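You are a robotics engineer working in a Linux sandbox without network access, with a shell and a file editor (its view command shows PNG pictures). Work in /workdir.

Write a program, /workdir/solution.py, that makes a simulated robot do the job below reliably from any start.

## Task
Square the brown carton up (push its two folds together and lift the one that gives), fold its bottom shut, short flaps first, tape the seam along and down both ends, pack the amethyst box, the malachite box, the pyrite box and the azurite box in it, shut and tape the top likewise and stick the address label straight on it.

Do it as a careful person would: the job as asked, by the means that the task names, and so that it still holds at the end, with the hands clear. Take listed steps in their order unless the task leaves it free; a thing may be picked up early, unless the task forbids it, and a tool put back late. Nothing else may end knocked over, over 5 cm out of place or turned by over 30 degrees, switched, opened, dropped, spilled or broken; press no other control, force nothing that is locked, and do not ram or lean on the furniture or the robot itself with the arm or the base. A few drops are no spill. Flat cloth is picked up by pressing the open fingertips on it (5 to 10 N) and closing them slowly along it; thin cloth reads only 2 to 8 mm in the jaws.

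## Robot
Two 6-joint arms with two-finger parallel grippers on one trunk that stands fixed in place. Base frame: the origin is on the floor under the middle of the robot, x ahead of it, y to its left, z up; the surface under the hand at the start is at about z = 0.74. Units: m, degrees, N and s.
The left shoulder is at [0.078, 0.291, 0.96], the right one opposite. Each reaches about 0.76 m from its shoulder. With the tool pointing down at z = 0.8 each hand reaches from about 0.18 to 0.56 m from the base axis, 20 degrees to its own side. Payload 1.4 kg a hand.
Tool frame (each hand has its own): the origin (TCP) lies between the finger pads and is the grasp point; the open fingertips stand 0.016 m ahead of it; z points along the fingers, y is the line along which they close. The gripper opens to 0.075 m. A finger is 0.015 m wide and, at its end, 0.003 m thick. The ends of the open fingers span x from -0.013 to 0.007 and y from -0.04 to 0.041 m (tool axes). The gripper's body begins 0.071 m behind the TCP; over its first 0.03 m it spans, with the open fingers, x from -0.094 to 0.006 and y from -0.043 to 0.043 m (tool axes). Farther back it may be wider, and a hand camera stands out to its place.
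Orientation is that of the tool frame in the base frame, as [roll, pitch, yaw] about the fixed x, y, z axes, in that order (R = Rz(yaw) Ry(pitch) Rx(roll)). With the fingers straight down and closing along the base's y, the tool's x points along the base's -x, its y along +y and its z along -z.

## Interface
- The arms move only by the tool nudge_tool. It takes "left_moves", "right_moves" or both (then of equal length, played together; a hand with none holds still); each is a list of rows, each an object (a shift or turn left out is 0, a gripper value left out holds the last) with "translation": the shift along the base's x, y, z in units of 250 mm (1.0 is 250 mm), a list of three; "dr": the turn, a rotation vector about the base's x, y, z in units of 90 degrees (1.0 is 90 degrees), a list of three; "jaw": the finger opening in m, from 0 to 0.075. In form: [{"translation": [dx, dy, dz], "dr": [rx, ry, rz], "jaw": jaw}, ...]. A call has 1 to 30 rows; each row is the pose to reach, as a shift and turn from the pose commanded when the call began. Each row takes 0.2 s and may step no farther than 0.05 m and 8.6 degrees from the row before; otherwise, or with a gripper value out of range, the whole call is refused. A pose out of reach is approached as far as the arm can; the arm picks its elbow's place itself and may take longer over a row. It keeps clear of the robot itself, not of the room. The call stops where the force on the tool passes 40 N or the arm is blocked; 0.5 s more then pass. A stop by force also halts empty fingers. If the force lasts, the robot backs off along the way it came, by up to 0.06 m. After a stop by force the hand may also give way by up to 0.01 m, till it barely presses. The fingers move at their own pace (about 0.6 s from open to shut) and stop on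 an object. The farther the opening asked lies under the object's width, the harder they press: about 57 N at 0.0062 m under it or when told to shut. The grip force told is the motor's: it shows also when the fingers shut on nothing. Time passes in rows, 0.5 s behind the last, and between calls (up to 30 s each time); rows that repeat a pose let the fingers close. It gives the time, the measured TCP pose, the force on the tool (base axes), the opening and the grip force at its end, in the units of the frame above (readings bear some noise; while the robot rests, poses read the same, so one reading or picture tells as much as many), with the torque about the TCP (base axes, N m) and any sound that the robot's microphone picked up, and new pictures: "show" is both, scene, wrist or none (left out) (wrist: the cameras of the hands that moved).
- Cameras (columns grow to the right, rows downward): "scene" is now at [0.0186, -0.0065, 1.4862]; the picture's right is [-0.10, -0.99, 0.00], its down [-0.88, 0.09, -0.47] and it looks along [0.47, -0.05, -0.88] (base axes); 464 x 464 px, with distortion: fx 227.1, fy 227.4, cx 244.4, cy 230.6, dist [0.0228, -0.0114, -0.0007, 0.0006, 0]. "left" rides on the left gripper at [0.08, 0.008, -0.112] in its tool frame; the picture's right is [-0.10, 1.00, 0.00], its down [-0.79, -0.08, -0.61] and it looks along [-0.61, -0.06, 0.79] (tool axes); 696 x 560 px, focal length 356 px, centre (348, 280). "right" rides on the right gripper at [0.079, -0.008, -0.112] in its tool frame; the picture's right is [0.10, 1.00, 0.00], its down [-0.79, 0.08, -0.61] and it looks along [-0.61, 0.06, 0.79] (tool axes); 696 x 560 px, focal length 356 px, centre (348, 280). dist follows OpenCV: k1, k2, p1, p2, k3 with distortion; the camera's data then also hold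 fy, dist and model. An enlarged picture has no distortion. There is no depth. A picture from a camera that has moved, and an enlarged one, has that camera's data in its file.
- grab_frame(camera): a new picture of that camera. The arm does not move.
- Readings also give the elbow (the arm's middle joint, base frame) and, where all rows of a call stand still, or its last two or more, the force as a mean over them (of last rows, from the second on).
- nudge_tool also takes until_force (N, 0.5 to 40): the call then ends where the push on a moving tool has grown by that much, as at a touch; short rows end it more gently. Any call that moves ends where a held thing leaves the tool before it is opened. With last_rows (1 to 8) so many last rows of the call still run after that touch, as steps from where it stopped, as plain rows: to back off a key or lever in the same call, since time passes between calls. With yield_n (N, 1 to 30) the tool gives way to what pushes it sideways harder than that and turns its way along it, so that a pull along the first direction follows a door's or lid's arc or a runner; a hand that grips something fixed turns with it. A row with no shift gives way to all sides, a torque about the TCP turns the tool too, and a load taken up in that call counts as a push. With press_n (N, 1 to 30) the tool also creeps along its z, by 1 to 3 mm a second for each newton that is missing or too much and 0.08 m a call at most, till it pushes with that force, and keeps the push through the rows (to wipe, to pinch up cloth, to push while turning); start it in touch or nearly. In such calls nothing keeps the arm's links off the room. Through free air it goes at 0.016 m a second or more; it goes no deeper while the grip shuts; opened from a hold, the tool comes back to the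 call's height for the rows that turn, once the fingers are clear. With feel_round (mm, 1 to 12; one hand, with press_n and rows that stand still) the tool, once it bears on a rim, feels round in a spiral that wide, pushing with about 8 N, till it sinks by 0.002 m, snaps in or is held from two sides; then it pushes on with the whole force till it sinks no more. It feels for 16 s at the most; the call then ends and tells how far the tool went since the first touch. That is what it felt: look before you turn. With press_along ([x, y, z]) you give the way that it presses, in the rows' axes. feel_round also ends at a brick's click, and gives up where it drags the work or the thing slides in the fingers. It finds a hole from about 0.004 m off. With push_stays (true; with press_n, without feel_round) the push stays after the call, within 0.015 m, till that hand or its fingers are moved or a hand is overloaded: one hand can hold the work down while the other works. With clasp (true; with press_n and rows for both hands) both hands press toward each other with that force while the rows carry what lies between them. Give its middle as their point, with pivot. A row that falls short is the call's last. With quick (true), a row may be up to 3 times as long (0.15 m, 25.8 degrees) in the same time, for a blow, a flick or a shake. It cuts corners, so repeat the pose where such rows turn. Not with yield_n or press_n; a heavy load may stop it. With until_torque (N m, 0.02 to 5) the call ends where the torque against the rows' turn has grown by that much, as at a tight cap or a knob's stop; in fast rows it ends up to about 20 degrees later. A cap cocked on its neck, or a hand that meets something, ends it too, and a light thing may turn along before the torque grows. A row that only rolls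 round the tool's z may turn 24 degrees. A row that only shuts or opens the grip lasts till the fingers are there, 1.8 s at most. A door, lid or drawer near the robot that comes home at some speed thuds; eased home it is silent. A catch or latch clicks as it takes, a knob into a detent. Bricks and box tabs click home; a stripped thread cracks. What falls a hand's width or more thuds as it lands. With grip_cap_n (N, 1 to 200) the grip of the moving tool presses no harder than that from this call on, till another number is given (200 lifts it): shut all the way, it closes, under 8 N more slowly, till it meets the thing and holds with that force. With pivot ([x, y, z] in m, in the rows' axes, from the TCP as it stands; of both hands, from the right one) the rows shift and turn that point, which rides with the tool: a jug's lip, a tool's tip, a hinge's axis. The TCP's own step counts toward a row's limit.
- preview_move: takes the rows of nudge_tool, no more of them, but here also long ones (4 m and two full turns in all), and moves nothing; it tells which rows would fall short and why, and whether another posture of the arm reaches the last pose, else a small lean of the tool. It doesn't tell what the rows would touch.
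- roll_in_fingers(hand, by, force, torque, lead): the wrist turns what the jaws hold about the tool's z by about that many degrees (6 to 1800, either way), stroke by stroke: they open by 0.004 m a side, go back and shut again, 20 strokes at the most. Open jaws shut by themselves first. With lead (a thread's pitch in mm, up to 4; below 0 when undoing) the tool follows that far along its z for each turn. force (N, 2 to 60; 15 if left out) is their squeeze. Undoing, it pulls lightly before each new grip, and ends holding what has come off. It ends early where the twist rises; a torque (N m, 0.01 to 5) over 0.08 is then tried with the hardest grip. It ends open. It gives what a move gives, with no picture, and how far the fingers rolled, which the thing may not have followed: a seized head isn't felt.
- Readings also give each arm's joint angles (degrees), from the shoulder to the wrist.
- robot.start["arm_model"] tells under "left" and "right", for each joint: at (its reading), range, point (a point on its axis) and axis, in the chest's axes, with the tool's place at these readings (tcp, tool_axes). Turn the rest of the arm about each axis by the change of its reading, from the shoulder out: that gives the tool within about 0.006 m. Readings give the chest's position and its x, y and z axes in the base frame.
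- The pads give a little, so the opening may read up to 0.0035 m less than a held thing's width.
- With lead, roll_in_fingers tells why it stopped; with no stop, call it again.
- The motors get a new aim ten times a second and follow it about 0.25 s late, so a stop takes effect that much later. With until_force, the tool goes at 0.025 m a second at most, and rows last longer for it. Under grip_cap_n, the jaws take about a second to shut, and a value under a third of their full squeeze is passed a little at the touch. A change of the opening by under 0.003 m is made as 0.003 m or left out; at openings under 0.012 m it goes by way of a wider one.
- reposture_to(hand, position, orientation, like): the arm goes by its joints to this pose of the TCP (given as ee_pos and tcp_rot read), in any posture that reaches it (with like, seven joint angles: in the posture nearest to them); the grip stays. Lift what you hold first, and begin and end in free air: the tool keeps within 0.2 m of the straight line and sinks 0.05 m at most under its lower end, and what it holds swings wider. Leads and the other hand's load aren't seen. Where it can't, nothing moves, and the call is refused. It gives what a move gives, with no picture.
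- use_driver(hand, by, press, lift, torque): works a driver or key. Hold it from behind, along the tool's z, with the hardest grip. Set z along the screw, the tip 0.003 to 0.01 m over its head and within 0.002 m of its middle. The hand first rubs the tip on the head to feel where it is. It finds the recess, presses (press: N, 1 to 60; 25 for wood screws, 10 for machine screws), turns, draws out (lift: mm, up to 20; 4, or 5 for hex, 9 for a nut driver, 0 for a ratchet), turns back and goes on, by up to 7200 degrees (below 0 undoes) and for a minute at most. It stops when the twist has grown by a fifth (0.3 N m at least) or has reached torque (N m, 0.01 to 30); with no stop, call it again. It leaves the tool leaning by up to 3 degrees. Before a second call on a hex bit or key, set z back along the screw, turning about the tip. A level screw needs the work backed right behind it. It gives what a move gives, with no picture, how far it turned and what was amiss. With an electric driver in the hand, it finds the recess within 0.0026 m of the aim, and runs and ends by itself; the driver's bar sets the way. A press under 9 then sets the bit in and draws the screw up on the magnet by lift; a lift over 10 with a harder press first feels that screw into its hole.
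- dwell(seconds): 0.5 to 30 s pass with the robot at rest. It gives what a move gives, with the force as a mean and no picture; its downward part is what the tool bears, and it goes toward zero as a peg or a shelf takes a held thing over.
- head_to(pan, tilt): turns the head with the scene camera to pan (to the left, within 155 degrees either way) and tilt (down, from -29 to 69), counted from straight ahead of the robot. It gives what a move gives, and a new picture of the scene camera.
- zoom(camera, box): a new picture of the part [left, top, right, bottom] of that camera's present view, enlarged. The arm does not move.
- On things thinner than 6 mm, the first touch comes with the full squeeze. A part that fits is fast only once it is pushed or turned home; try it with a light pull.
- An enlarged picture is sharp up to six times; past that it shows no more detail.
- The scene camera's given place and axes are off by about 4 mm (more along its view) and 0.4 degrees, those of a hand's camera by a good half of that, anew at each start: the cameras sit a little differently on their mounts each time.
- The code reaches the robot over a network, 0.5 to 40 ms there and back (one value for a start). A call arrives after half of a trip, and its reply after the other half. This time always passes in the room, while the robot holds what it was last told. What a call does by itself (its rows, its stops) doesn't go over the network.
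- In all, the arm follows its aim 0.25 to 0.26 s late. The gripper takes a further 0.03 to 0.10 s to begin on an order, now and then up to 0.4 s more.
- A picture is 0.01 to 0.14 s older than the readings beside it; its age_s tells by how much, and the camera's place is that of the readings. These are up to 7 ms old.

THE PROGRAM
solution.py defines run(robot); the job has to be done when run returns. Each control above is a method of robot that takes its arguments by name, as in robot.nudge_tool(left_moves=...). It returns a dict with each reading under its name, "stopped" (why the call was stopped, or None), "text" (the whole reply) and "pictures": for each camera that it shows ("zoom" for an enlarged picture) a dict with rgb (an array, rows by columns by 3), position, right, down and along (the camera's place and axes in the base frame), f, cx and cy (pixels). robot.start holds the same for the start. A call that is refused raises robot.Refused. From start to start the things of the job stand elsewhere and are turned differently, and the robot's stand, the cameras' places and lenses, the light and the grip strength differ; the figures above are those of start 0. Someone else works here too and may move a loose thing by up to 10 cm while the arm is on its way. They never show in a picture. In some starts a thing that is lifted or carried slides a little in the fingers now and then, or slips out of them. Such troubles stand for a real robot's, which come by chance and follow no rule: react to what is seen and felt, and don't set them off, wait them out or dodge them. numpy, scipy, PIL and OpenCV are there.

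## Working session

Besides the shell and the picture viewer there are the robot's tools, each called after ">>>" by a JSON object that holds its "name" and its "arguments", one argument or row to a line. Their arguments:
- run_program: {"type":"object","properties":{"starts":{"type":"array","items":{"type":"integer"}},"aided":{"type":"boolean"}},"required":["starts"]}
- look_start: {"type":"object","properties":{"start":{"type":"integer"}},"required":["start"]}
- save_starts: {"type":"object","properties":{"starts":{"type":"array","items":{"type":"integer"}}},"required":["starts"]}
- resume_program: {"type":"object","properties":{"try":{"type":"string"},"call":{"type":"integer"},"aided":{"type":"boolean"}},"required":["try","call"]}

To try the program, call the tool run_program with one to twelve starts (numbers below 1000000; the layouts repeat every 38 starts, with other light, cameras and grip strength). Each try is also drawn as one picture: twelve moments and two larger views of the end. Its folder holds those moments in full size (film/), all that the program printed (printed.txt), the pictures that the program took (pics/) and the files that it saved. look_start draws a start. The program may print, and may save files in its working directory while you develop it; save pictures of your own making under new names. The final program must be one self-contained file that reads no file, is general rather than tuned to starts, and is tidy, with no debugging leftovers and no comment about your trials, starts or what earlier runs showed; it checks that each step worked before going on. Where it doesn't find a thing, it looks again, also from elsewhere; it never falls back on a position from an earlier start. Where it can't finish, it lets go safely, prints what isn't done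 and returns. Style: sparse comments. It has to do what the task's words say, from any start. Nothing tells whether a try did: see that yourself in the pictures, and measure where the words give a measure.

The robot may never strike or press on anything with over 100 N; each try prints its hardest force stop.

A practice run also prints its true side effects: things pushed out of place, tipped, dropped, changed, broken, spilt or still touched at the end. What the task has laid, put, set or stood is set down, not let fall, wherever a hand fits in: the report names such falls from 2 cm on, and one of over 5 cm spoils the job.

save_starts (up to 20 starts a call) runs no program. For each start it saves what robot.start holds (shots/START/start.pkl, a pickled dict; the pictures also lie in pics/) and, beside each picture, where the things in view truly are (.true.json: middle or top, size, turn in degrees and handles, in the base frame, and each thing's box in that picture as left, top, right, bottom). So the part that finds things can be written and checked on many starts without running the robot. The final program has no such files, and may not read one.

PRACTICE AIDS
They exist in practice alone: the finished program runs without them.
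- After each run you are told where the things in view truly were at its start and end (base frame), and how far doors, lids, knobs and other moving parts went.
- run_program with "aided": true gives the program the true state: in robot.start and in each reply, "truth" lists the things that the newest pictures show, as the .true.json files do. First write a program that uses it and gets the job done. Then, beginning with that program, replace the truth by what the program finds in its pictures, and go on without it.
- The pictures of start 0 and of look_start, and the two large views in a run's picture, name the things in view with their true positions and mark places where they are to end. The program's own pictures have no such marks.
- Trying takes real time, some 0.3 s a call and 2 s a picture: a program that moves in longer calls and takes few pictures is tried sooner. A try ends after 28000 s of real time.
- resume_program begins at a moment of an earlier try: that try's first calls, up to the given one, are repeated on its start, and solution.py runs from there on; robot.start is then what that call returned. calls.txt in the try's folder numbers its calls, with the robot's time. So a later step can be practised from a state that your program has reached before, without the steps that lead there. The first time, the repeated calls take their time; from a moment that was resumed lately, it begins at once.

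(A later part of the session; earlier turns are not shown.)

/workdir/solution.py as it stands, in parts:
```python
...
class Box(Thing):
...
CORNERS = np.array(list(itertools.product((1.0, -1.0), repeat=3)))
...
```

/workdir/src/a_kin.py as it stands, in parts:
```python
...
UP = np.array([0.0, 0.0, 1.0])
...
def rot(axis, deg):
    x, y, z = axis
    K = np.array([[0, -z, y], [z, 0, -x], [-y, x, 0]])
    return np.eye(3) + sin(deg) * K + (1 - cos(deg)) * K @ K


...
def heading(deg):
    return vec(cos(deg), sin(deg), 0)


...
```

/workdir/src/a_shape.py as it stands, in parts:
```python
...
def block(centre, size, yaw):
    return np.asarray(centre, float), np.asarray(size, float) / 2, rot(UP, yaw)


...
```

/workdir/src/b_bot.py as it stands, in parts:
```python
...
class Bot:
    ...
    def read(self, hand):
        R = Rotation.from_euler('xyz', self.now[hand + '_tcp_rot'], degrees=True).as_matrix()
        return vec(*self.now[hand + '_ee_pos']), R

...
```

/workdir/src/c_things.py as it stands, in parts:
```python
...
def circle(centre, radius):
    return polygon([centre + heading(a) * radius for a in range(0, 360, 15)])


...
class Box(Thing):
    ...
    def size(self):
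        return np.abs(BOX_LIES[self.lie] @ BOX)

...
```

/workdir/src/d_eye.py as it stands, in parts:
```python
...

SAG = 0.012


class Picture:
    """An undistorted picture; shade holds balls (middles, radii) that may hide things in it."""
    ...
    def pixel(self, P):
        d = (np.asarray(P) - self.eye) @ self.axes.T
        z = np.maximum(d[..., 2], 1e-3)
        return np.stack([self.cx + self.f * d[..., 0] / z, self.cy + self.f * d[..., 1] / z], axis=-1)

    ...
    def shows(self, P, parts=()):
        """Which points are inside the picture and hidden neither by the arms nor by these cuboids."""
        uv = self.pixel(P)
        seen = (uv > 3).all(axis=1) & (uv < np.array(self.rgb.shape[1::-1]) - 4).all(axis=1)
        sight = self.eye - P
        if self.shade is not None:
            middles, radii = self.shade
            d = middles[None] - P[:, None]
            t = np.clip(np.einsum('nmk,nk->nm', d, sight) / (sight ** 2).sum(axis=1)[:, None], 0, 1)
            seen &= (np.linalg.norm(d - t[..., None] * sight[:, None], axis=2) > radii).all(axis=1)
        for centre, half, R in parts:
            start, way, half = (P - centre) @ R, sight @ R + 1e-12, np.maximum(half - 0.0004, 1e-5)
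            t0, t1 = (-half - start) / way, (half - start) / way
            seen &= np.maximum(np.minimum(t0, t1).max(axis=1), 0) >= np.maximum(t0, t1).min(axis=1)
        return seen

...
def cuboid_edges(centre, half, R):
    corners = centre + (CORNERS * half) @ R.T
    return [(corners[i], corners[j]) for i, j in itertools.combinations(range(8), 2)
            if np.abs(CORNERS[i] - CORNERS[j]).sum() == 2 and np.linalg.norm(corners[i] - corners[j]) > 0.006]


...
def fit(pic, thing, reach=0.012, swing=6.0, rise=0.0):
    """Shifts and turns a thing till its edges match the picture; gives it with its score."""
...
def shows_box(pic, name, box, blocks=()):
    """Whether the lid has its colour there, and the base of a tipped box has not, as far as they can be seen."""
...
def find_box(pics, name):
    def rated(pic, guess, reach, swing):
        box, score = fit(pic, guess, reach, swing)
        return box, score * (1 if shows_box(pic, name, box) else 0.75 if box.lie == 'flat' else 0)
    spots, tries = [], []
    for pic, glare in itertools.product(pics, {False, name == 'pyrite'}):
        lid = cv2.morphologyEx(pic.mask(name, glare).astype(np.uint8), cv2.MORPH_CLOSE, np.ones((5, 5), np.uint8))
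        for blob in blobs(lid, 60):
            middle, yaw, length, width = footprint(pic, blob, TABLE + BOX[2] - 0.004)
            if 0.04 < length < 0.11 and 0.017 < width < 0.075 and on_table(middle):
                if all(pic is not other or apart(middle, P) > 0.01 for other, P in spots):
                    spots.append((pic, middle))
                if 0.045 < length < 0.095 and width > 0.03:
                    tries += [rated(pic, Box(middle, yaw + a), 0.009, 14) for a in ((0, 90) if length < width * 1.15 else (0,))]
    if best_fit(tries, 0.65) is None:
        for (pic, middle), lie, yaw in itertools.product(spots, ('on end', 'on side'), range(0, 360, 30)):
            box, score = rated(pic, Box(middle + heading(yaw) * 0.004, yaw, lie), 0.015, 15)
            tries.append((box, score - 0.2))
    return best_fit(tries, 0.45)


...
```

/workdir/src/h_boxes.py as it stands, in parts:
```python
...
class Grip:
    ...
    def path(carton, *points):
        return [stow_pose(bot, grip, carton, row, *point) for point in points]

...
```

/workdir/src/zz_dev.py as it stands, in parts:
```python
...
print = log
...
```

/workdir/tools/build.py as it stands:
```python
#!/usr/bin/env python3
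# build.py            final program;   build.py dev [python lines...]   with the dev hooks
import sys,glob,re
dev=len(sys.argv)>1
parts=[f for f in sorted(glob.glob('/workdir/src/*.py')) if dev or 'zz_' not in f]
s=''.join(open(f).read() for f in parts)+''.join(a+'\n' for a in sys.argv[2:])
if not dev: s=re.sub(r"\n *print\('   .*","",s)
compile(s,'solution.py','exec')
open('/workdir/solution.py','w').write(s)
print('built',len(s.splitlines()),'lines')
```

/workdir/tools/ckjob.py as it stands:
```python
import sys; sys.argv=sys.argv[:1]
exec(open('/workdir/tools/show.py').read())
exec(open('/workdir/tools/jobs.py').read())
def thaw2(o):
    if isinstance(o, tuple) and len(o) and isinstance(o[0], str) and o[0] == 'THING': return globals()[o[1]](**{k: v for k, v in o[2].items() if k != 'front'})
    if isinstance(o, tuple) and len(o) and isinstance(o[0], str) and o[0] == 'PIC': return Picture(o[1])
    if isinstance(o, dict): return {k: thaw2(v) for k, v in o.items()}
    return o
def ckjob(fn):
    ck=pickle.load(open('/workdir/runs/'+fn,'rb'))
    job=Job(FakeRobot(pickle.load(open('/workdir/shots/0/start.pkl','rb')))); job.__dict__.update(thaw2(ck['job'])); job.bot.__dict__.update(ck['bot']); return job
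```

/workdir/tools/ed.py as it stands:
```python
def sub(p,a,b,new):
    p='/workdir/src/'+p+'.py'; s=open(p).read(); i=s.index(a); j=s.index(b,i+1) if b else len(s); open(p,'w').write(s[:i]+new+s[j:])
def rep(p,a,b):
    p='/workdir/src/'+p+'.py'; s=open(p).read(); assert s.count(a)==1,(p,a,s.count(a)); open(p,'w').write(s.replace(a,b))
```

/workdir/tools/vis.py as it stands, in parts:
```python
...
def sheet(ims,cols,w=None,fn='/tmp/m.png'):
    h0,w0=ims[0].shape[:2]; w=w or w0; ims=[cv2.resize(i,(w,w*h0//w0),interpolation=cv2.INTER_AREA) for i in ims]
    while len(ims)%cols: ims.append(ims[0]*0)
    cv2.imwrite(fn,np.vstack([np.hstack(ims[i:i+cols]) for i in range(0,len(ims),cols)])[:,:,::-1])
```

```bash
cd /workdir && cat tools/flats.py && python3 - <<'EOF'
exec(open('tools/ed.py').read())
rep('d_eye',"""        box, score = fit(pic, guess, reach, swing)
        return box, score * (1 if shows_box(pic, name, box) else 0.75 if box.lie == 'flat' else 0)
""","""        box, score = fit(pic, guess, reach, swing)
        whole = pic.shows(box.top + CORNERS * box.size / 2 @ rot(UP, box.yaw).T - UP * box.size[2] / 2).all()
        if box.lie == 'flat':
            return box, score * (1 if shows_box(pic, name, box) else 0.75)
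        return box, (score - 0.2) * (whole and shows_box(pic, name, box))
""")
rep('d_eye',"""        for (pic, middle), lie, yaw in itertools.product(spots, ('on end', 'on side'), range(0, 360, 30)):
            box, score = rated(pic, Box(middle + heading(yaw) * 0.004, yaw, lie), 0.015, 15)
            tries.append((box, score - 0.2))
""","""        tries += [rated(pic, Box(middle + heading(yaw) * 0.004, yaw, lie), 0.015, 15)
                  for (pic, middle), lie, yaw in itertools.product(spots, ('on end', 'on side'), range(0, 360, 30))]
""")
rep('d_eye',"for centre, half, R in parts:\n            start, way","for centre, half, R in (*parts, PLATFORM):\n            start, way")
rep('d_eye',"hidden neither by the arms nor by these cuboids","hidden neither by the robot nor by these cuboids")
rep('d_eye',"SAG = 0.012\n","SAG = 0.012\nPLATFORM = block((0, 0, 0.844), (0.336, 0.7, 0.02), 0)\n")
EOF
cat > /tmp/plat.py <<'EOF'
exec(open('/workdir/tools/ckjob.py').read())
import json,glob
def load(f):
    j=json.load(open(f[:-4]+'.json')); j['rgb']=np.ascontiguousarray(cv2.imread(f)[:,:,::-1]); return j
ims=[]
for f in ['/workdir/runs/127_start310/pics/003_scene.png','/workdir/runs/127_start310/pics/004_zoom.png','/workdir/runs/127_start310/pics/005_zoom.png']:
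    try: pic=Picture(load(f))
    except Exception as e: print(e); continue
    im=pic.rgb.astype(np.uint8).copy()
    for p,q in cuboid_edges(*PLATFORM):
        P=np.linspace(p,q,60)
        for u,v in pic.pixel(P): 
            if abs(u)<2000 and abs(v)<2000: cv2.circle(im,(int(u),int(v)),1,(0,255,0),-1)
    ims.append(cv2.resize(im,(464,464)))
sheet(ims,3,464)
EOF
python3 /tmp/plat.py
```

```text
import sys; OLD=len(sys.argv)>1
exec(open('/workdir/tools/ckjob.py').read())
import json,glob,os,re,time
if OLD:
    s=open('/workdir/old/src9/d_eye.py').read(); exec(s[s.index('def find_flat'):s.index('def shows_box')])
def load(f):
    j=json.load(open(f[:-4]+'.json')); j['rgb']=np.ascontiguousarray(cv2.imread(f)[:,:,::-1]); return j
seen={}; res={}
for d in sorted(glob.glob('/workdir/runs/*_start*'),key=lambda d:-int(os.path.basename(d).split('_')[0])):
    s=int(d.split('start')[1]); fs=[d+f'/pics/00{i}_zoom.png' for i in (4,5,6)]
    if s in seen or not all(map(os.path.exists,fs)) or int(os.path.basename(d).split('_')[0])<80 or 'head_to' not in open(d+'/calls.txt').read()[:60]: continue
    seen[s]=d; pics=[Picture(load(f)) for f in fs]; t=time.time(); c=find_flat(pics)
    res[s]=c and (tuple((c.centre[:2]*1000).round()),round(c.yaw),c.turned,round(time.time()-t,1))
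pickle.dump(res,open(f'/tmp/flats{OLD}.pkl','wb')); print(len(res))
[Errno 2] No such file or directory: '/workdir/runs/127_start310/pics/003_scene.json'
```

View /tmp/m.png

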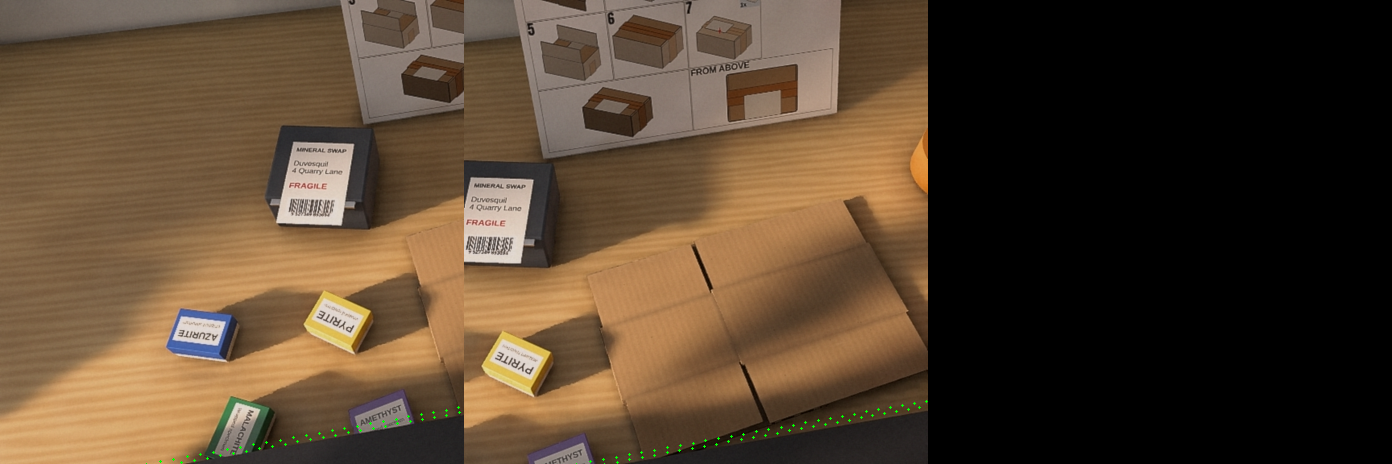

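```bash
cd /workdir && sed -i 's/(0.336, 0.7, 0.02), 0)/(0.324, 0.7, 0.02), 0)/' src/d_eye.py && cp /tmp/flatsFalse.pkl /tmp/flats_before.pkl; (python3 tools/flats.py > /tmp/fl.txt 2>&1 &) ; time python3 tools/boxreg.py; sleep 5; cat /tmp/fl.txt
```

```text
121
real	0m49.222s
user	0m48.366s
sys	0m0.282s
```

```bash
cd /workdir && sleep 60; cat /tmp/fl.txt; python3 - <<'EOF'
import pickle,numpy as np
a=pickle.load(open('/tmp/flats_before.pkl','rb')); b=pickle.load(open('/tmp/flatsFalse.pkl','rb'))
print(len(a),len(b))
for s in b:
    if b[s] is None or (s in a and (a[s] is None or np.hypot(a[s][0][0]-b[s][0][0],a[s][0][1]-b[s][0][1])>2 or abs(a[s][1]-b[s][1])>1 or a[s][2]!=b[s][2])): print(s,a.get(s),b[s])
EOF
```

```text
121
94 121
6 ((np.float64(323.0), np.float64(-198.0)), 9, False, 0.4) ((np.float64(322.0), np.float64(-200.0)), 9, False, 0.5)
```

```bash
cd /workdir && python3 tools/build.py dev "TIPS=2" "ONLY_BOXES=True" && tail -2 solution.py
```

```text
built 2793 lines
TIPS=2
ONLY_BOXES=True
```

>>> {"name": "run_program", "arguments": {
  "starts": [310,311,319,322],
  "aided": true
}}

```text
start 310: the program ran to its end; ended at 159 s after 109 calls; force stops 0; side effects: none; picture: runs/128_start310/film.png
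truly, at the start (base frame, m): brown carton middle [0.313, -0.12, 0.742], turned -81.0 degrees; amethyst box middle [0.19, 0.047, 0.757], turned -79.0 degrees; brown carton inside top [0.272, -0.126, 0.813], turned -81.0 degrees; malachite box middle [0.204, 0.197, 0.757], turned 155.0 degrees; pyrite box middle [0.31, 0.086, 0.757], turned 56.0 degrees; azurite box middle [0.32, 0.24, 0.757], turned 73.0 degrees; address label middle [0.469, 0.095, 0.815], turned -102.0 degrees; brown carton left wall middle [0.308, -0.085, 0.748], turned to 2.0 degrees (shut 90.0, open 0.0); brown carton left bottom flap middle [0.229, -0.097, 0.748], turned to 0.0 degrees (shut 90.0, open 0.0); brown carton left top flap middle [0.387, -0.073, 0.748], turned to 0.0 degrees (shut 90.0, open 0.0); brown carton front bottom flap middle [0.23, -0.132, 0.742], turned to 0.0 degrees (shut 90.0, open 0.0); brown carton front top flap middle [0.396, -0.107, 0.742], turned to 0.0 degrees (shut 90.0, open 0.0); brown carton back wall middle [0.334, -0.258, 0.751], turned to 178.0 degrees (shut 90.0, open 0.0); brown carton back bottom flap middle [0.251, -0.271, 0.751], turned to 0.0 degrees (shut 90.0, open 0.0); brown carton back top flap middle [0.417, -0.246, 0.751], turned to 0.0 degrees (shut 90.0, open 0.0); label feeder middle [0.494, 0.089, 0.777], turned -102.0 degrees
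truly, at the end (base frame, m): brown carton middle [0.313, -0.12, 0.742], turned -81.0 degrees; amethyst box middle [0.419, 0.274, 0.757], turned -3.0 degrees; brown carton inside top [0.272, -0.126, 0.813], turned -81.0 degrees; malachite box middle [0.204, 0.197, 0.757], turned 155.0 degrees; pyrite box middle [0.31, 0.086, 0.757], turned 56.0 degrees; azurite box middle [0.352, 0.194, 0.757], turned 133.0 degrees; address label middle [0.469, 0.095, 0.815], turned -102.0 degrees; brown carton right bottom flap middle [0.26, -0.305, 0.744], turned to -0.0 degrees (shut 90.0, open 0.0); brown carton back bottom flap middle [0.251, -0.271, 0.751], turned to 0.0 degrees (shut 90.0, open 0.0); brown carton back wall middle [0.334, -0.258, 0.751], turned to 178.0 degrees (shut 90.0, open 0.0); red tape gun middle [0.45, -0.506, 0.769], turned -12.0 degrees; brown carton back top flap middle [0.417, -0.246, 0.751], turned to 0.0 degrees (shut 90.0, open 0.0); brown carton front bottom flap middle [0.23, -0.132, 0.742], turned to 0.0 degrees (shut 90.0, open 0.0); brown carton left bottom flap middle [0.229, -0.097, 0.748], turned to 0.0 degrees (shut 90.0, open 0.0)
truly, parts that move: brown carton left wall turns from 90 (shut) to 0 (open) degrees: 2 at the start, 2 to 2 on the way, 2 at the end; brown carton left bottom flap turns from 90 (shut) to 0 (open) degrees: 0 at the start, 0 to 0 on the way, 0 at the end; brown carton left top flap turns from 90 (shut) to 0 (open) degrees: 0 at the start, 0 to 0 on the way, 0 at the end; brown carton front bottom flap turns from 90 (shut) to 0 (open) degrees: 0 at the start, 0 to 0 on the way, 0 at the end; brown carton front top flap turns from 90 (shut) to 0 (open) degrees: 0 at the start, 0 to 0 on the way, 0 at the end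; brown carton back wall turns from 90 (shut) to 0 (open) degrees: 178 at the start, 178 to 178 on the way, 178 at the end; brown carton back bottom flap turns from 90 (shut) to 0 (open) degrees: 0 at the start, 0 to 0 on the way, 0 at the end; brown carton back top flap turns from 90 (shut) to 0 (open) degrees: 0 at the start, 0 to 0 on the way, 0 at the end

start 311: the program ran to its end; ended at 211 s after 125 calls; force stops 0; side effects: none; picture: runs/128_start311/film.png
truly, at the start (base frame, m): amethyst box middle [0.317, 0.057, 0.757], turned 73.0 degrees; brown carton inside top [0.517, -0.192, 0.813], turned 103.0 degrees; malachite box middle [0.416, 0.266, 0.757], turned 102.0 degrees; pyrite box middle [0.625, -0.034, 0.757], turned -27.0 degrees; azurite box middle [0.45, 0.116, 0.757], turned 156.0 degrees; address label middle [0.581, 0.079, 0.815], turned -86.0 degrees; brown carton back top flap middle [0.362, -0.085, 0.751], turned to 0.0 degrees (shut 90.0, open 0.0); brown carton right top flap middle [0.358, -0.05, 0.744], turned to -0.0 degrees (shut 90.0, open 0.0); brown carton front top flap middle [0.394, -0.221, 0.742], turned to 0.0 degrees (shut 90.0, open 0.0); brown carton back wall middle [0.444, -0.066, 0.751], turned to 178.0 degrees (shut 90.0, open 0.0); brown carton left top flap middle [0.406, -0.254, 0.748], turned to 0.0 degrees (shut 90.0, open 0.0); brown carton right wall middle [0.435, -0.031, 0.744], turned to 2.0 degrees (shut 90.0, open 0.0); brown carton left wall middle [0.484, -0.236, 0.748], turned to 2.0 degrees (shut 90.0, open 0.0); brown carton back bottom flap middle [0.525, -0.046, 0.751], turned to 0.0 degrees (shut 90.0, open 0.0); brown carton right bottom flap middle [0.513,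 -0.013, 0.744], turned to -0.0 degrees (shut 90.0, open 0.0); brown carton front bottom flap middle [0.558, -0.182, 0.742], turned to 0.0 degrees (shut 90.0, open 0.0)
truly, at the end (base frame, m): amethyst box middle [0.321, 0.265, 0.757], turned -50.0 degrees; brown carton inside top [0.517, -0.192, 0.813], turned 103.0 degrees; malachite box middle [0.356, 0.177, 0.757], turned 4.0 degrees; pyrite box middle [0.452, 0.218, 0.757], turned -46.0 degrees; azurite box middle [0.45, 0.116, 0.757], turned 156.0 degrees; address label middle [0.581, 0.079, 0.815], turned -86.0 degrees; brown carton left top flap middle [0.406, -0.254, 0.748], turned to 0.0 degrees (shut 90.0, open 0.0); red tape gun middle [0.479, -0.491, 0.769], turned 34.0 degrees; brown carton front top flap middle [0.394, -0.221, 0.742], turned to 0.0 degrees (shut 90.0, open 0.0)
truly, parts that move: brown carton back top flap turns from 90 (shut) to 0 (open) degrees: 0 at the start, 0 to 0 on the way, 0 at the end; brown carton right top flap turns from 90 (shut) to 0 (open) degrees: -0 at the start, -0 to -0 on the way, -0 at the end; brown carton front top flap turns from 90 (shut) to 0 (open) degrees: 0 at the start, 0 to 0 on the way, 0 at the end; brown carton back wall turns from 90 (shut) to 0 (open) degrees: 178 at the start, 178 to 178 on the way, 178 at the end; brown carton left top flap turns from 90 (shut) to 0 (open) degrees: 0 at the start, 0 to 0 on the way, 0 at the end; brown carton right wall turns from 90 (shut) to 0 (open) degrees: 2 at the start, 2 to 2 on the way, 2 at the end; brown carton left wall turns from 90 (shut) to 0 (open) degrees: 2 at the start, 2 to 2 on the way, 2 at the end; brown carton back bottom flap turns from 90 (shut) to 0 (open) degrees: 0 at the start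, 0 to 0 on the way, 0 at the end

start 319: the program ran to its end; ended at 223 s after 131 calls; force stops 0; side effects: none; picture: runs/128_start319/film.png
truly, at the start (base frame, m): brown carton middle [0.442, -0.148, 0.742], turned -100.0 degrees; amethyst box middle [0.335, 0.022, 0.757], turned -85.0 degrees; brown carton inside top [0.4, -0.14, 0.813], turned -100.0 degrees; malachite box middle [0.368, 0.12, 0.757], turned -17.0 degrees; pyrite box middle [0.48, 0.015, 0.757], turned -81.0 degrees; azurite box middle [0.4, 0.223, 0.757], turned -121.0 degrees; address label middle [0.56, 0.07, 0.815], turned -90.0 degrees; brown carton front bottom flap middle [0.359, -0.133, 0.742], turned to 0.0 degrees (shut 90.0, open 0.0); brown carton left bottom flap middle [0.369, -0.099, 0.748], turned to 0.0 degrees (shut 90.0, open 0.0); brown carton back bottom flap middle [0.334, -0.27, 0.751], turned to 0.0 degrees (shut 90.0, open 0.0); brown carton left wall middle [0.448, -0.113, 0.748], turned to 2.0 degrees (shut 90.0, open 0.0); brown carton back wall middle [0.416, -0.286, 0.751], turned to 178.0 degrees (shut 90.0, open 0.0); brown carton left top flap middle [0.527, -0.128, 0.748], turned to 0.0 degrees (shut 90.0, open 0.0); brown carton front top flap middle [0.524, -0.163, 0.742], turned to 0.0 degrees (shut 90.0, open 0.0); brown carton back top flap middle [0.499, -0.301, 0.751], turned to 0.0 degrees (shut 90.0, open 0.0); label feeder middle [0.586, 0.07, 0.777], turned -90.0 degrees
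truly, at the end (base frame, m): brown carton middle [0.442, -0.148, 0.742], turned -100.0 degrees; amethyst box middle [0.355, 0.093, 0.757], turned 1.0 degrees; brown carton inside top [0.4, -0.14, 0.813], turned -100.0 degrees; malachite box middle [0.354, 0.18, 0.757], turned -179.0 degrees; pyrite box middle [0.481, 0.233, 0.757], turned -177.0 degrees; azurite box middle [0.356, 0.311, 0.757], turned 180.0 degrees; address label middle [0.56, 0.07, 0.815], turned -90.0 degrees; brown carton right bottom flap middle [0.331, -0.306, 0.744], turned to -0.0 degrees (shut 90.0, open 0.0); brown carton back bottom flap middle [0.334, -0.27, 0.751], turned to 0.0 degrees (shut 90.0, open 0.0); brown carton right wall middle [0.41, -0.32, 0.744], turned to 2.0 degrees (shut 90.0, open 0.0); brown carton back wall middle [0.416, -0.286, 0.751], turned to 178.0 degrees (shut 90.0, open 0.0); red tape gun middle [0.464, -0.556, 0.769], turned 10.0 degrees; brown carton right top flap middle [0.488, -0.335, 0.744], turned to -0.0 degrees (shut 90.0, open 0.0)
truly, parts that move: brown carton front bottom flap turns from 90 (shut) to 0 (open) degrees: 0 at the start, 0 to 0 on the way, 0 at the end; brown carton left bottom flap turns from 90 (shut) to 0 (open) degrees: 0 at the start, 0 to 0 on the way, 0 at the end; brown carton back bottom flap turns from 90 (shut) to 0 (open) degrees: 0 at the start, 0 to 0 on the way, 0 at the end; brown carton left wall turns from 90 (shut) to 0 (open) degrees: 2 at the start, 2 to 2 on the way, 2 at the end; brown carton back wall turns from 90 (shut) to 0 (open) degrees: 178 at the start, 178 to 178 on the way, 178 at the end; brown carton left top flap turns from 90 (shut) to 0 (open) degrees: 0 at the start, 0 to 0 on the way, 0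 at the end; brown carton front top flap turns from 90 (shut) to 0 (open) degrees: 0 at the start, 0 to 0 on the way, 0 at the end; brown carton back top flap turns from 90 (shut) to 0 (open) degrees: 0 at the start, 0 to 0 on the way, 0 at the end

start 322: the program ran to its end; ended at 127 s after 78 calls; force stops 0; side effects: none; picture: runs/128_start322/film.png
truly, at the start (base frame, m): brown carton middle [0.43, -0.135, 0.742], turned -90.0 degrees; amethyst box middle [0.468, 0.256, 0.757], turned 0.0 degrees; brown carton inside top [0.387, -0.135, 0.813], turned -90.0 degrees; malachite box middle [0.389, 0.128, 0.757], turned 64.0 degrees; pyrite box middle [0.597, -0.036, 0.757], turned -70.0 degrees; azurite box middle [0.346, 0.264, 0.757], turned -10.0 degrees; address label middle [0.56, 0.12, 0.815], turned -90.0 degrees; brown carton left bottom flap middle [0.35, -0.1, 0.748], turned to 0.0 degrees (shut 90.0, open 0.0); brown carton front bottom flap middle [0.346, -0.135, 0.742], turned to 0.0 degrees (shut 90.0, open 0.0); brown carton left wall middle [0.43, -0.1, 0.748], turned to 2.0 degrees (shut 90.0, open 0.0); brown carton left top flap middle [0.509, -0.1, 0.748], turned to 0.0 degrees (shut 90.0, open 0.0); brown carton back bottom flap middle [0.346, -0.275, 0.751], turned to 0.0 degrees (shut 90.0, open 0.0); brown carton front top flap middle [0.513, -0.135, 0.742], turned to 0.0 degrees (shut 90.0, open 0.0); brown carton back wall middle [0.43, -0.275, 0.751], turned to 178.0 degrees (shut 90.0, open 0.0); brown carton back top flap middle [0.513, -0.275, 0.751], turned to 0.0 degrees (shut 90.0, open 0.0); label feeder middle [0.586, 0.12, 0.777], turned -90.0 degrees
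truly, at the end (base frame, m): brown carton middle [0.43, -0.135, 0.742], turned -90.0 degrees; amethyst box middle [0.468, 0.256, 0.757], turned 0.0 degrees; brown carton inside top [0.387, -0.135, 0.813], turned -90.0 degrees; malachite box middle [0.373, 0.171, 0.757], turned -179.0 degrees; pyrite box middle [0.404, 0.059, 0.757], turned -3.0 degrees; azurite box middle [0.346, 0.264, 0.757], turned -10.0 degrees; address label middle [0.56, 0.12, 0.815], turned -90.0 degrees; brown carton right bottom flap middle [0.35, -0.31, 0.744], turned to -0.0 degrees (shut 90.0, open 0.0); brown carton back bottom flap middle [0.346, -0.275, 0.751], turned to 0.0 degrees (shut 90.0, open 0.0); red tape gun middle [0.464, -0.506, 0.769], turned 10.0 degrees; brown carton right wall middle [0.43, -0.31, 0.744], turned to 2.0 degrees (shut 90.0, open 0.0); brown carton back wall middle [0.43, -0.275, 0.751], turned to 178.0 degrees (shut 90.0, open 0.0); brown carton front bottom flap middle [0.346, -0.135, 0.742], turned to 0.0 degrees (shut 90.0, open 0.0)
truly, parts that move: brown carton left bottom flap turns from 90 (shut) to 0 (open) degrees: 0 at the start, 0 to 0 on the way, 0 at the end; brown carton front bottom flap turns from 90 (shut) to 0 (open) degrees: 0 at the start, 0 to 0 on the way, 0 at the end; brown carton left wall turns from 90 (shut) to 0 (open) degrees: 2 at the start, 2 to 2 on the way, 2 at the end; brown carton left top flap turns from 90 (shut) to 0 (open) degrees: 0 at the start, 0 to 0 on the way, 0 at the end; brown carton back bottom flap turns from 90 (shut) to 0 (open) degrees: 0 at the start, 0 to 0 on the way, 0 at the end; brown carton front top flap turns from 90 (shut) to 0 (open) degrees: 0 at the start, 0 to 0 on the way, 0 at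 the end; brown carton back wall turns from 90 (shut) to 0 (open) degrees: 178 at the start, 178 to 178 on the way, 178 at the end; brown carton back top flap turns from 90 (shut) to 0 (open) degrees: 0 at the start, 0 to 0 on the way, 0 at the end
```

```bash
cd /workdir && for s in 310 311 319 322; do echo "--- $s"; grep -E "TIPPED|RIGHTED|TROUBLE|tip |True|False$|FAILED|free|drag" runs/128_start$s/log.txt | cut -c1-260; done
```

```text
--- 310
  TIPPED azurite on end ('[316 272 771]', 16.0, 90) seen [317 274 0] 292 on end
  no tip plan
  RIGHTED Grip(hand='left', turn=180, lean=-12, side=0, depth=0.016, lie='on end') [345 200 0] 135 [('azu', '[352 194 757]', 133.0, 0)]
  TROUBLE: a move fell short: row 1 (row 1: the arm would meet the robot's body; short by 0.011 m and 0.0 degrees)
True
--- 311
  cam [-13 2] flat [472 -140] 13 True spot [360 -130] edge 0.26 gun [487 -494] 34
  TIPPED amethyst on end ('[336 193 771]', 158.0, 90) seen [348 191 0] 282 on end
  TIPPED malachite on side ('[465 279 763]', 171.0, 90) seen [478 277 0] 262 on side
  RIGHTED Grip(hand='left', turn=0, lean=20, side=0, depth=0.016, lie='on end') [320 275 0] -45 [('ame', '[321 265 757]', -50.0, 0)]
  RIGHTED Grip(hand='left', turn=180, lean=-12, side=0, depth=0.016, lie='on side') [370 175 0] 0 [('mal', '[356 177 757]', 4.0, 0)]
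True
--- 319
  TIPPED azurite on side ('[454 263 763]', 144.0, 90) seen [469 274 0] 52 on side
  TIPPED malachite on side ('[364 324 763]', -136.0, 90) seen [378 335 0] 314 on side
  RIGHTED Grip(hand='left', turn=0, lean=20, side=0, depth=0.016, lie='on side') [370 200 0] 180 [('mal', '[354 180 757]', -179.0, 0)]
  RIGHTED Grip(hand='left', turn=0, lean=20, side=0, depth=0.016, lie='on side') [370 300 0] 0 [('azu', '[356 311 757]', 180.0, 0)]
True
--- 322
  TIPPED malachite on end ('[436 181 771]', 23.0, 90) seen [432 184 0] 282 on end
  no tip plan
  RIGHTED Grip(hand='left', turn=0, lean=42, side=0, depth=0.016, lie='on end') [370 175 0] 0 [('mal', '[373 171 757]', -179.0, 0)]
True
```

```bash
cd /workdir && rm -rf old/src11 && cp -r src old/src11 && python3 - <<'EOF'
import glob,os,collections
c=collections.defaultdict(list)
for d in glob.glob('/workdir/runs/*_start*'):
    n,s=os.path.basename(d).split('_start'); n=int(n); s=int(s)
    if n>=112 and n!=128 and os.path.exists(d+'/calls.txt') and sum(1 for _ in open(d+'/calls.txt'))>500: c[s%38].append(n)
for l in range(38): print(l,sorted(c[l]),end='; ')
EOF
python3 tools/build.py dev; df -h /workdir | tail -1; cat src/j_label.py
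```

```text
0 [122]; 1 [119, 120, 120]; 2 [122]; 3 [122]; 4 [120]; 5 [119, 122]; 6 [122, 127]; 7 [120, 127]; 8 [122]; 9 [119]; 10 [120]; 11 [122]; 12 [119, 122]; 13 [120]; 14 [122]; 15 [122, 127]; 16 [119, 120]; 17 [122]; 18 [124, 127]; 19 [119, 120, 120]; 20 [124]; 21 [124]; 22 [120, 127]; 23 [120, 121]; 24 [124, 126, 127]; 25 [124]; 26 [114, 115, 116, 118, 124]; 27 [119, 124, 127]; 28 [124]; 29 [124]; 30 [119, 120]; 31 [124]; 32 [119, 124]; 33 [127]; 34 [127]; 35 [119, 127]; 36 [119, 127]; 37 [127]; built 2791 lines
/dev/vda        252G   26G   56G  32% /


# ------------------------------------------------------------------- label

NEARING = ((-0.035, 0.03, 0.03), (-0.03, 0.015, 0.03), (-0.018, 0.01, 0.03), (0.016, -0.008, 0.03))
PEELING = ((0.012, 0.002), (0, 0.007), (-0.02, 0.012), (-0.045, 0.03), (-0.075, 0.06), (-0.095, 0.1), (-0.095, 0.135))
LAYING = ((0.028, 0.115), (0.028, 0.08), (0.022, 0.065), (0.012, 0.048), (0.004, 0.03), (0, 0.012), (0, 0.006))


def pinching(bot, P, yaw, flip, jaw):
    """The left hand slanting down to P with one finger over the other; flip tells which."""
    return {'left': bot.pose('left', P, frame(heading(yaw) * cos(36) - UP * sin(36), -UP * flip), jaw, vec(-0.003, 0, 0.016))}


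def at_label(bot, label, flip, inward, up=0.0, jaw=None):
    return pinching(bot, label.place((inward - LABEL[0] / 2, 0, LABEL_Z + up)), label.yaw, flip, jaw)


def label_place(job, carton, right=0.0, up=0.0):
    """A point over the label's place, between the seam and the carton's front wall."""
    return carton.at(right, 0.02 * job.label_side, up + 0.002)


def laying(job, carton, flip, right, up, jaw=None, twist=0.0):
    return pinching(job.bot, label_place(job, carton, right - 0.04, up), carton.yaw - 90 - twist, flip, jaw)


def pressing(job, carton, right, up, force=0.0):
    return {'right': job.bot.pose('right', label_place(job, carton, right, up), down(carton.yaw / 2, 10, 25), 0, force=-UP * force)}


def plan_label(job):
    """Where the carton should stand, and the flip of the hand, so that the label can be both taken and laid."""
    bot, others = job.bot, job.blocks(job.carton) + job.gun_home.blocks()
    taking = {flip: [at_label(bot, job.label, flip, *where)['left'] for where in NEARING + PEELING] for flip in (1, -1)}
    reach = {flip: min(room('left', pose) for pose in poses) for flip, poses in taking.items()}
    swept = {flip: bot.sweep(*({'left': pose} for pose in poses)) for flip, poses in taking.items()}

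    def margin(carton, flip):
        least = min(reach[flip], 1000 * gap(*swept[flip], carton.blocks()) - 6)
        if least < -8:
            return least
        goals = [laying(job, carton, flip, *where, twist=twist) for where in (LAYING[0], (-0.08, 0.06)) for twist in (-5, 5)]
        least = min(least, least_room(*goals, pressing(job, carton, 0.035, 0.035), pressing(job, carton, -0.04, 0.035)))
        if carton is job.carton or least < 0:
            return least
        clasp = Clasp(carton.middle, carton.yaw, best_pitch(bot, job.carton, carton))
        return min(least, clasp.reach(bot), 1000 * gap(*bot.sweep(clasp.goal(bot, out=0.03)), others),
                   1000 * gap(level(carton.centre, 0.78)[None], 0.13, others))
    places = [replace(job.carton, centre=job.spot + vec(x, y, 0), yaw=yaw) for x in np.arange(-0.03, 0.1, 0.03)
              for y in np.arange(0, -0.14, -0.025) for yaw in (0, 20, 30) if job.spot[0] + x > job.table_from + 0.08]
    places.sort(key=lambda carton: apart(carton.centre, job.spot) + carton.yaw / 600)
    rated = []
    for plan in itertools.product([job.carton, *places], (1, -1)):
        rated.append((margin(*plan), plan))
        if rated[-1][0] >= min(7, max(reach.values())):
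            break
    return max(rated, key=lambda r: r[0])[1]


def take_label(job):
    bot = job.bot

    def at(label, *where):
        return at_label(bot, label, job.label_flip, *where)

    def see_closely(label, reach, swing):
        pic = job.look_from('left')
        label, score = fit(pic, label, reach, swing, 0.8 * reach)
        return fit_tilted(pic, label, vec(-LABEL[0] / 2, 0, LABEL_Z)), score
    for _ in range(3):
        job.park()
        job.label = job.find('label', find_label, job.label, 0.35)
        there, job.label_flip = plan_label(job)
        print('   plan', mm(there.centre), round(there.yaw), job.label_flip)
        if there is not job.carton:
            job.spot = level(there.centre)
            straighten(job, there.yaw, 5)
            job.park()
        job.travel(at(job.label, *NEARING[0]))
        bot.go(at(job.label, *NEARING[1]))
        bot.settle('left')
        seen, score = see_closely(job.label, 0.036, 10)
        print('   label', round(score, 2), mm(seen.centre - job.label.centre), round(seen.yaw - job.label.yaw))
        if score > 0.5:
            break
    else:
        raise Trouble('the label does not stay put')
    bot.go(at(seen, *NEARING[2]))
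    bot.settle('left')
    seen = see_closely(seen, 0.02, 5)[0]
    inward, up, jaw = NEARING[3]
    for less in (0, 0.008):
        bot.go(at(seen, inward - less, up + less / 2, jaw), step=0.008, hold=1)
        bot.settle('left')
        bot.grip('left', 0, rows=6, grip_cap_n=15)
        if bot.grip('left', 0, rows=4, grip_cap_n=200) < 0.003:
            break
        bot.grip('left', jaw)
    else:
        raise Trouble('the fingers catch on the feeder')
    job.label_state = 'held'
    bot.go(*[at(seen, *where) for where in PEELING], step=0.01)


def check_label_is_off(job):
    label = find_label([job.look(level(job.label.centre, LABEL_Z), 0.3)])
    if label is not None and not label.differs(job.label, 0.03, 15):
        job.label_state = 'on its feeder'
        raise Trouble('the label did not come off its feeder')


def lay_label(job):
    """Lays it along the seam; the right hand presses it on before the left lets go."""
    bot, twist = job.bot, 0.0

    def lay(right, up, jaw=None):
        return laying(job, job.carton, job.label_flip, right, up, jaw, twist)
    bot.load['left'] = ([(x, 0.024 * job.label_flip, 0.113, 0.012) for x in (-0.038, 0, 0.038)],)  # the label's drooping end
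    job.travel(lay(*LAYING[0]), pace=0.025)
    bot.settle('left')
    check_label_is_off(job)
    job.see_carton()
    job.travel(lay(*LAYING[0]))
    bot.settle('left')
    bot.load['left'] = ()
    # With the other flip the gripper hides the label.
    if job.label_flip > 0:
        twist = np.clip(held_label_twist(job.look(job.carton.at(0, 0, 0.08), 0.3), bot.point('left'), job.carton.yaw - 90), -5, 5)
    print('   twist', round(twist, 1))
    bot.go(*[lay(*where) for where in LAYING[1:]], step=0.008)
    job.label_state = 'laid'
    press_label(job, 0.035)
    bot.go(lay(0, 0.008, 0.01), hold=3)
    bot.go(lay(-0.04, 0.012), step=0.006)
    bot.go(lay(-0.08, 0.06))


def press_label(job, right):
    job.bot.go({'right': job.bot.shifted('right', UP * 0.05)})
    job.travel(pressing(job, job.carton, right, 0.035))
    job.bot.go(pressing(job, job.carton, right, 0.004), pressing(job, job.carton, right, 0, 5), step=0.012)


def stick_label(job):
    if job.label_state == 'on its feeder':
        take_label(job)
    if job.label_state == 'held':
        lay_label(job)
    job.park('left')
    for right in (0, -0.04):
        press_label(job, right)
    job.bot.go({'right': job.bot.shifted('right', UP * 0.07)})
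    job.park()
    check_label_is_off(job)
    label = find_label([job.see_carton()], job.carton.hinge + 0.003)
    print('   stuck', label and (mm(label.centre - job.carton.centre), round(label.yaw - job.carton.yaw)))
    if label is None or apart(label.centre, label_place(job, job.carton)) > 0.035 or abs(wrap(label.yaw - job.carton.yaw + 90, 180)) > 10:
        raise Trouble('the label is not straight on the carton')
```

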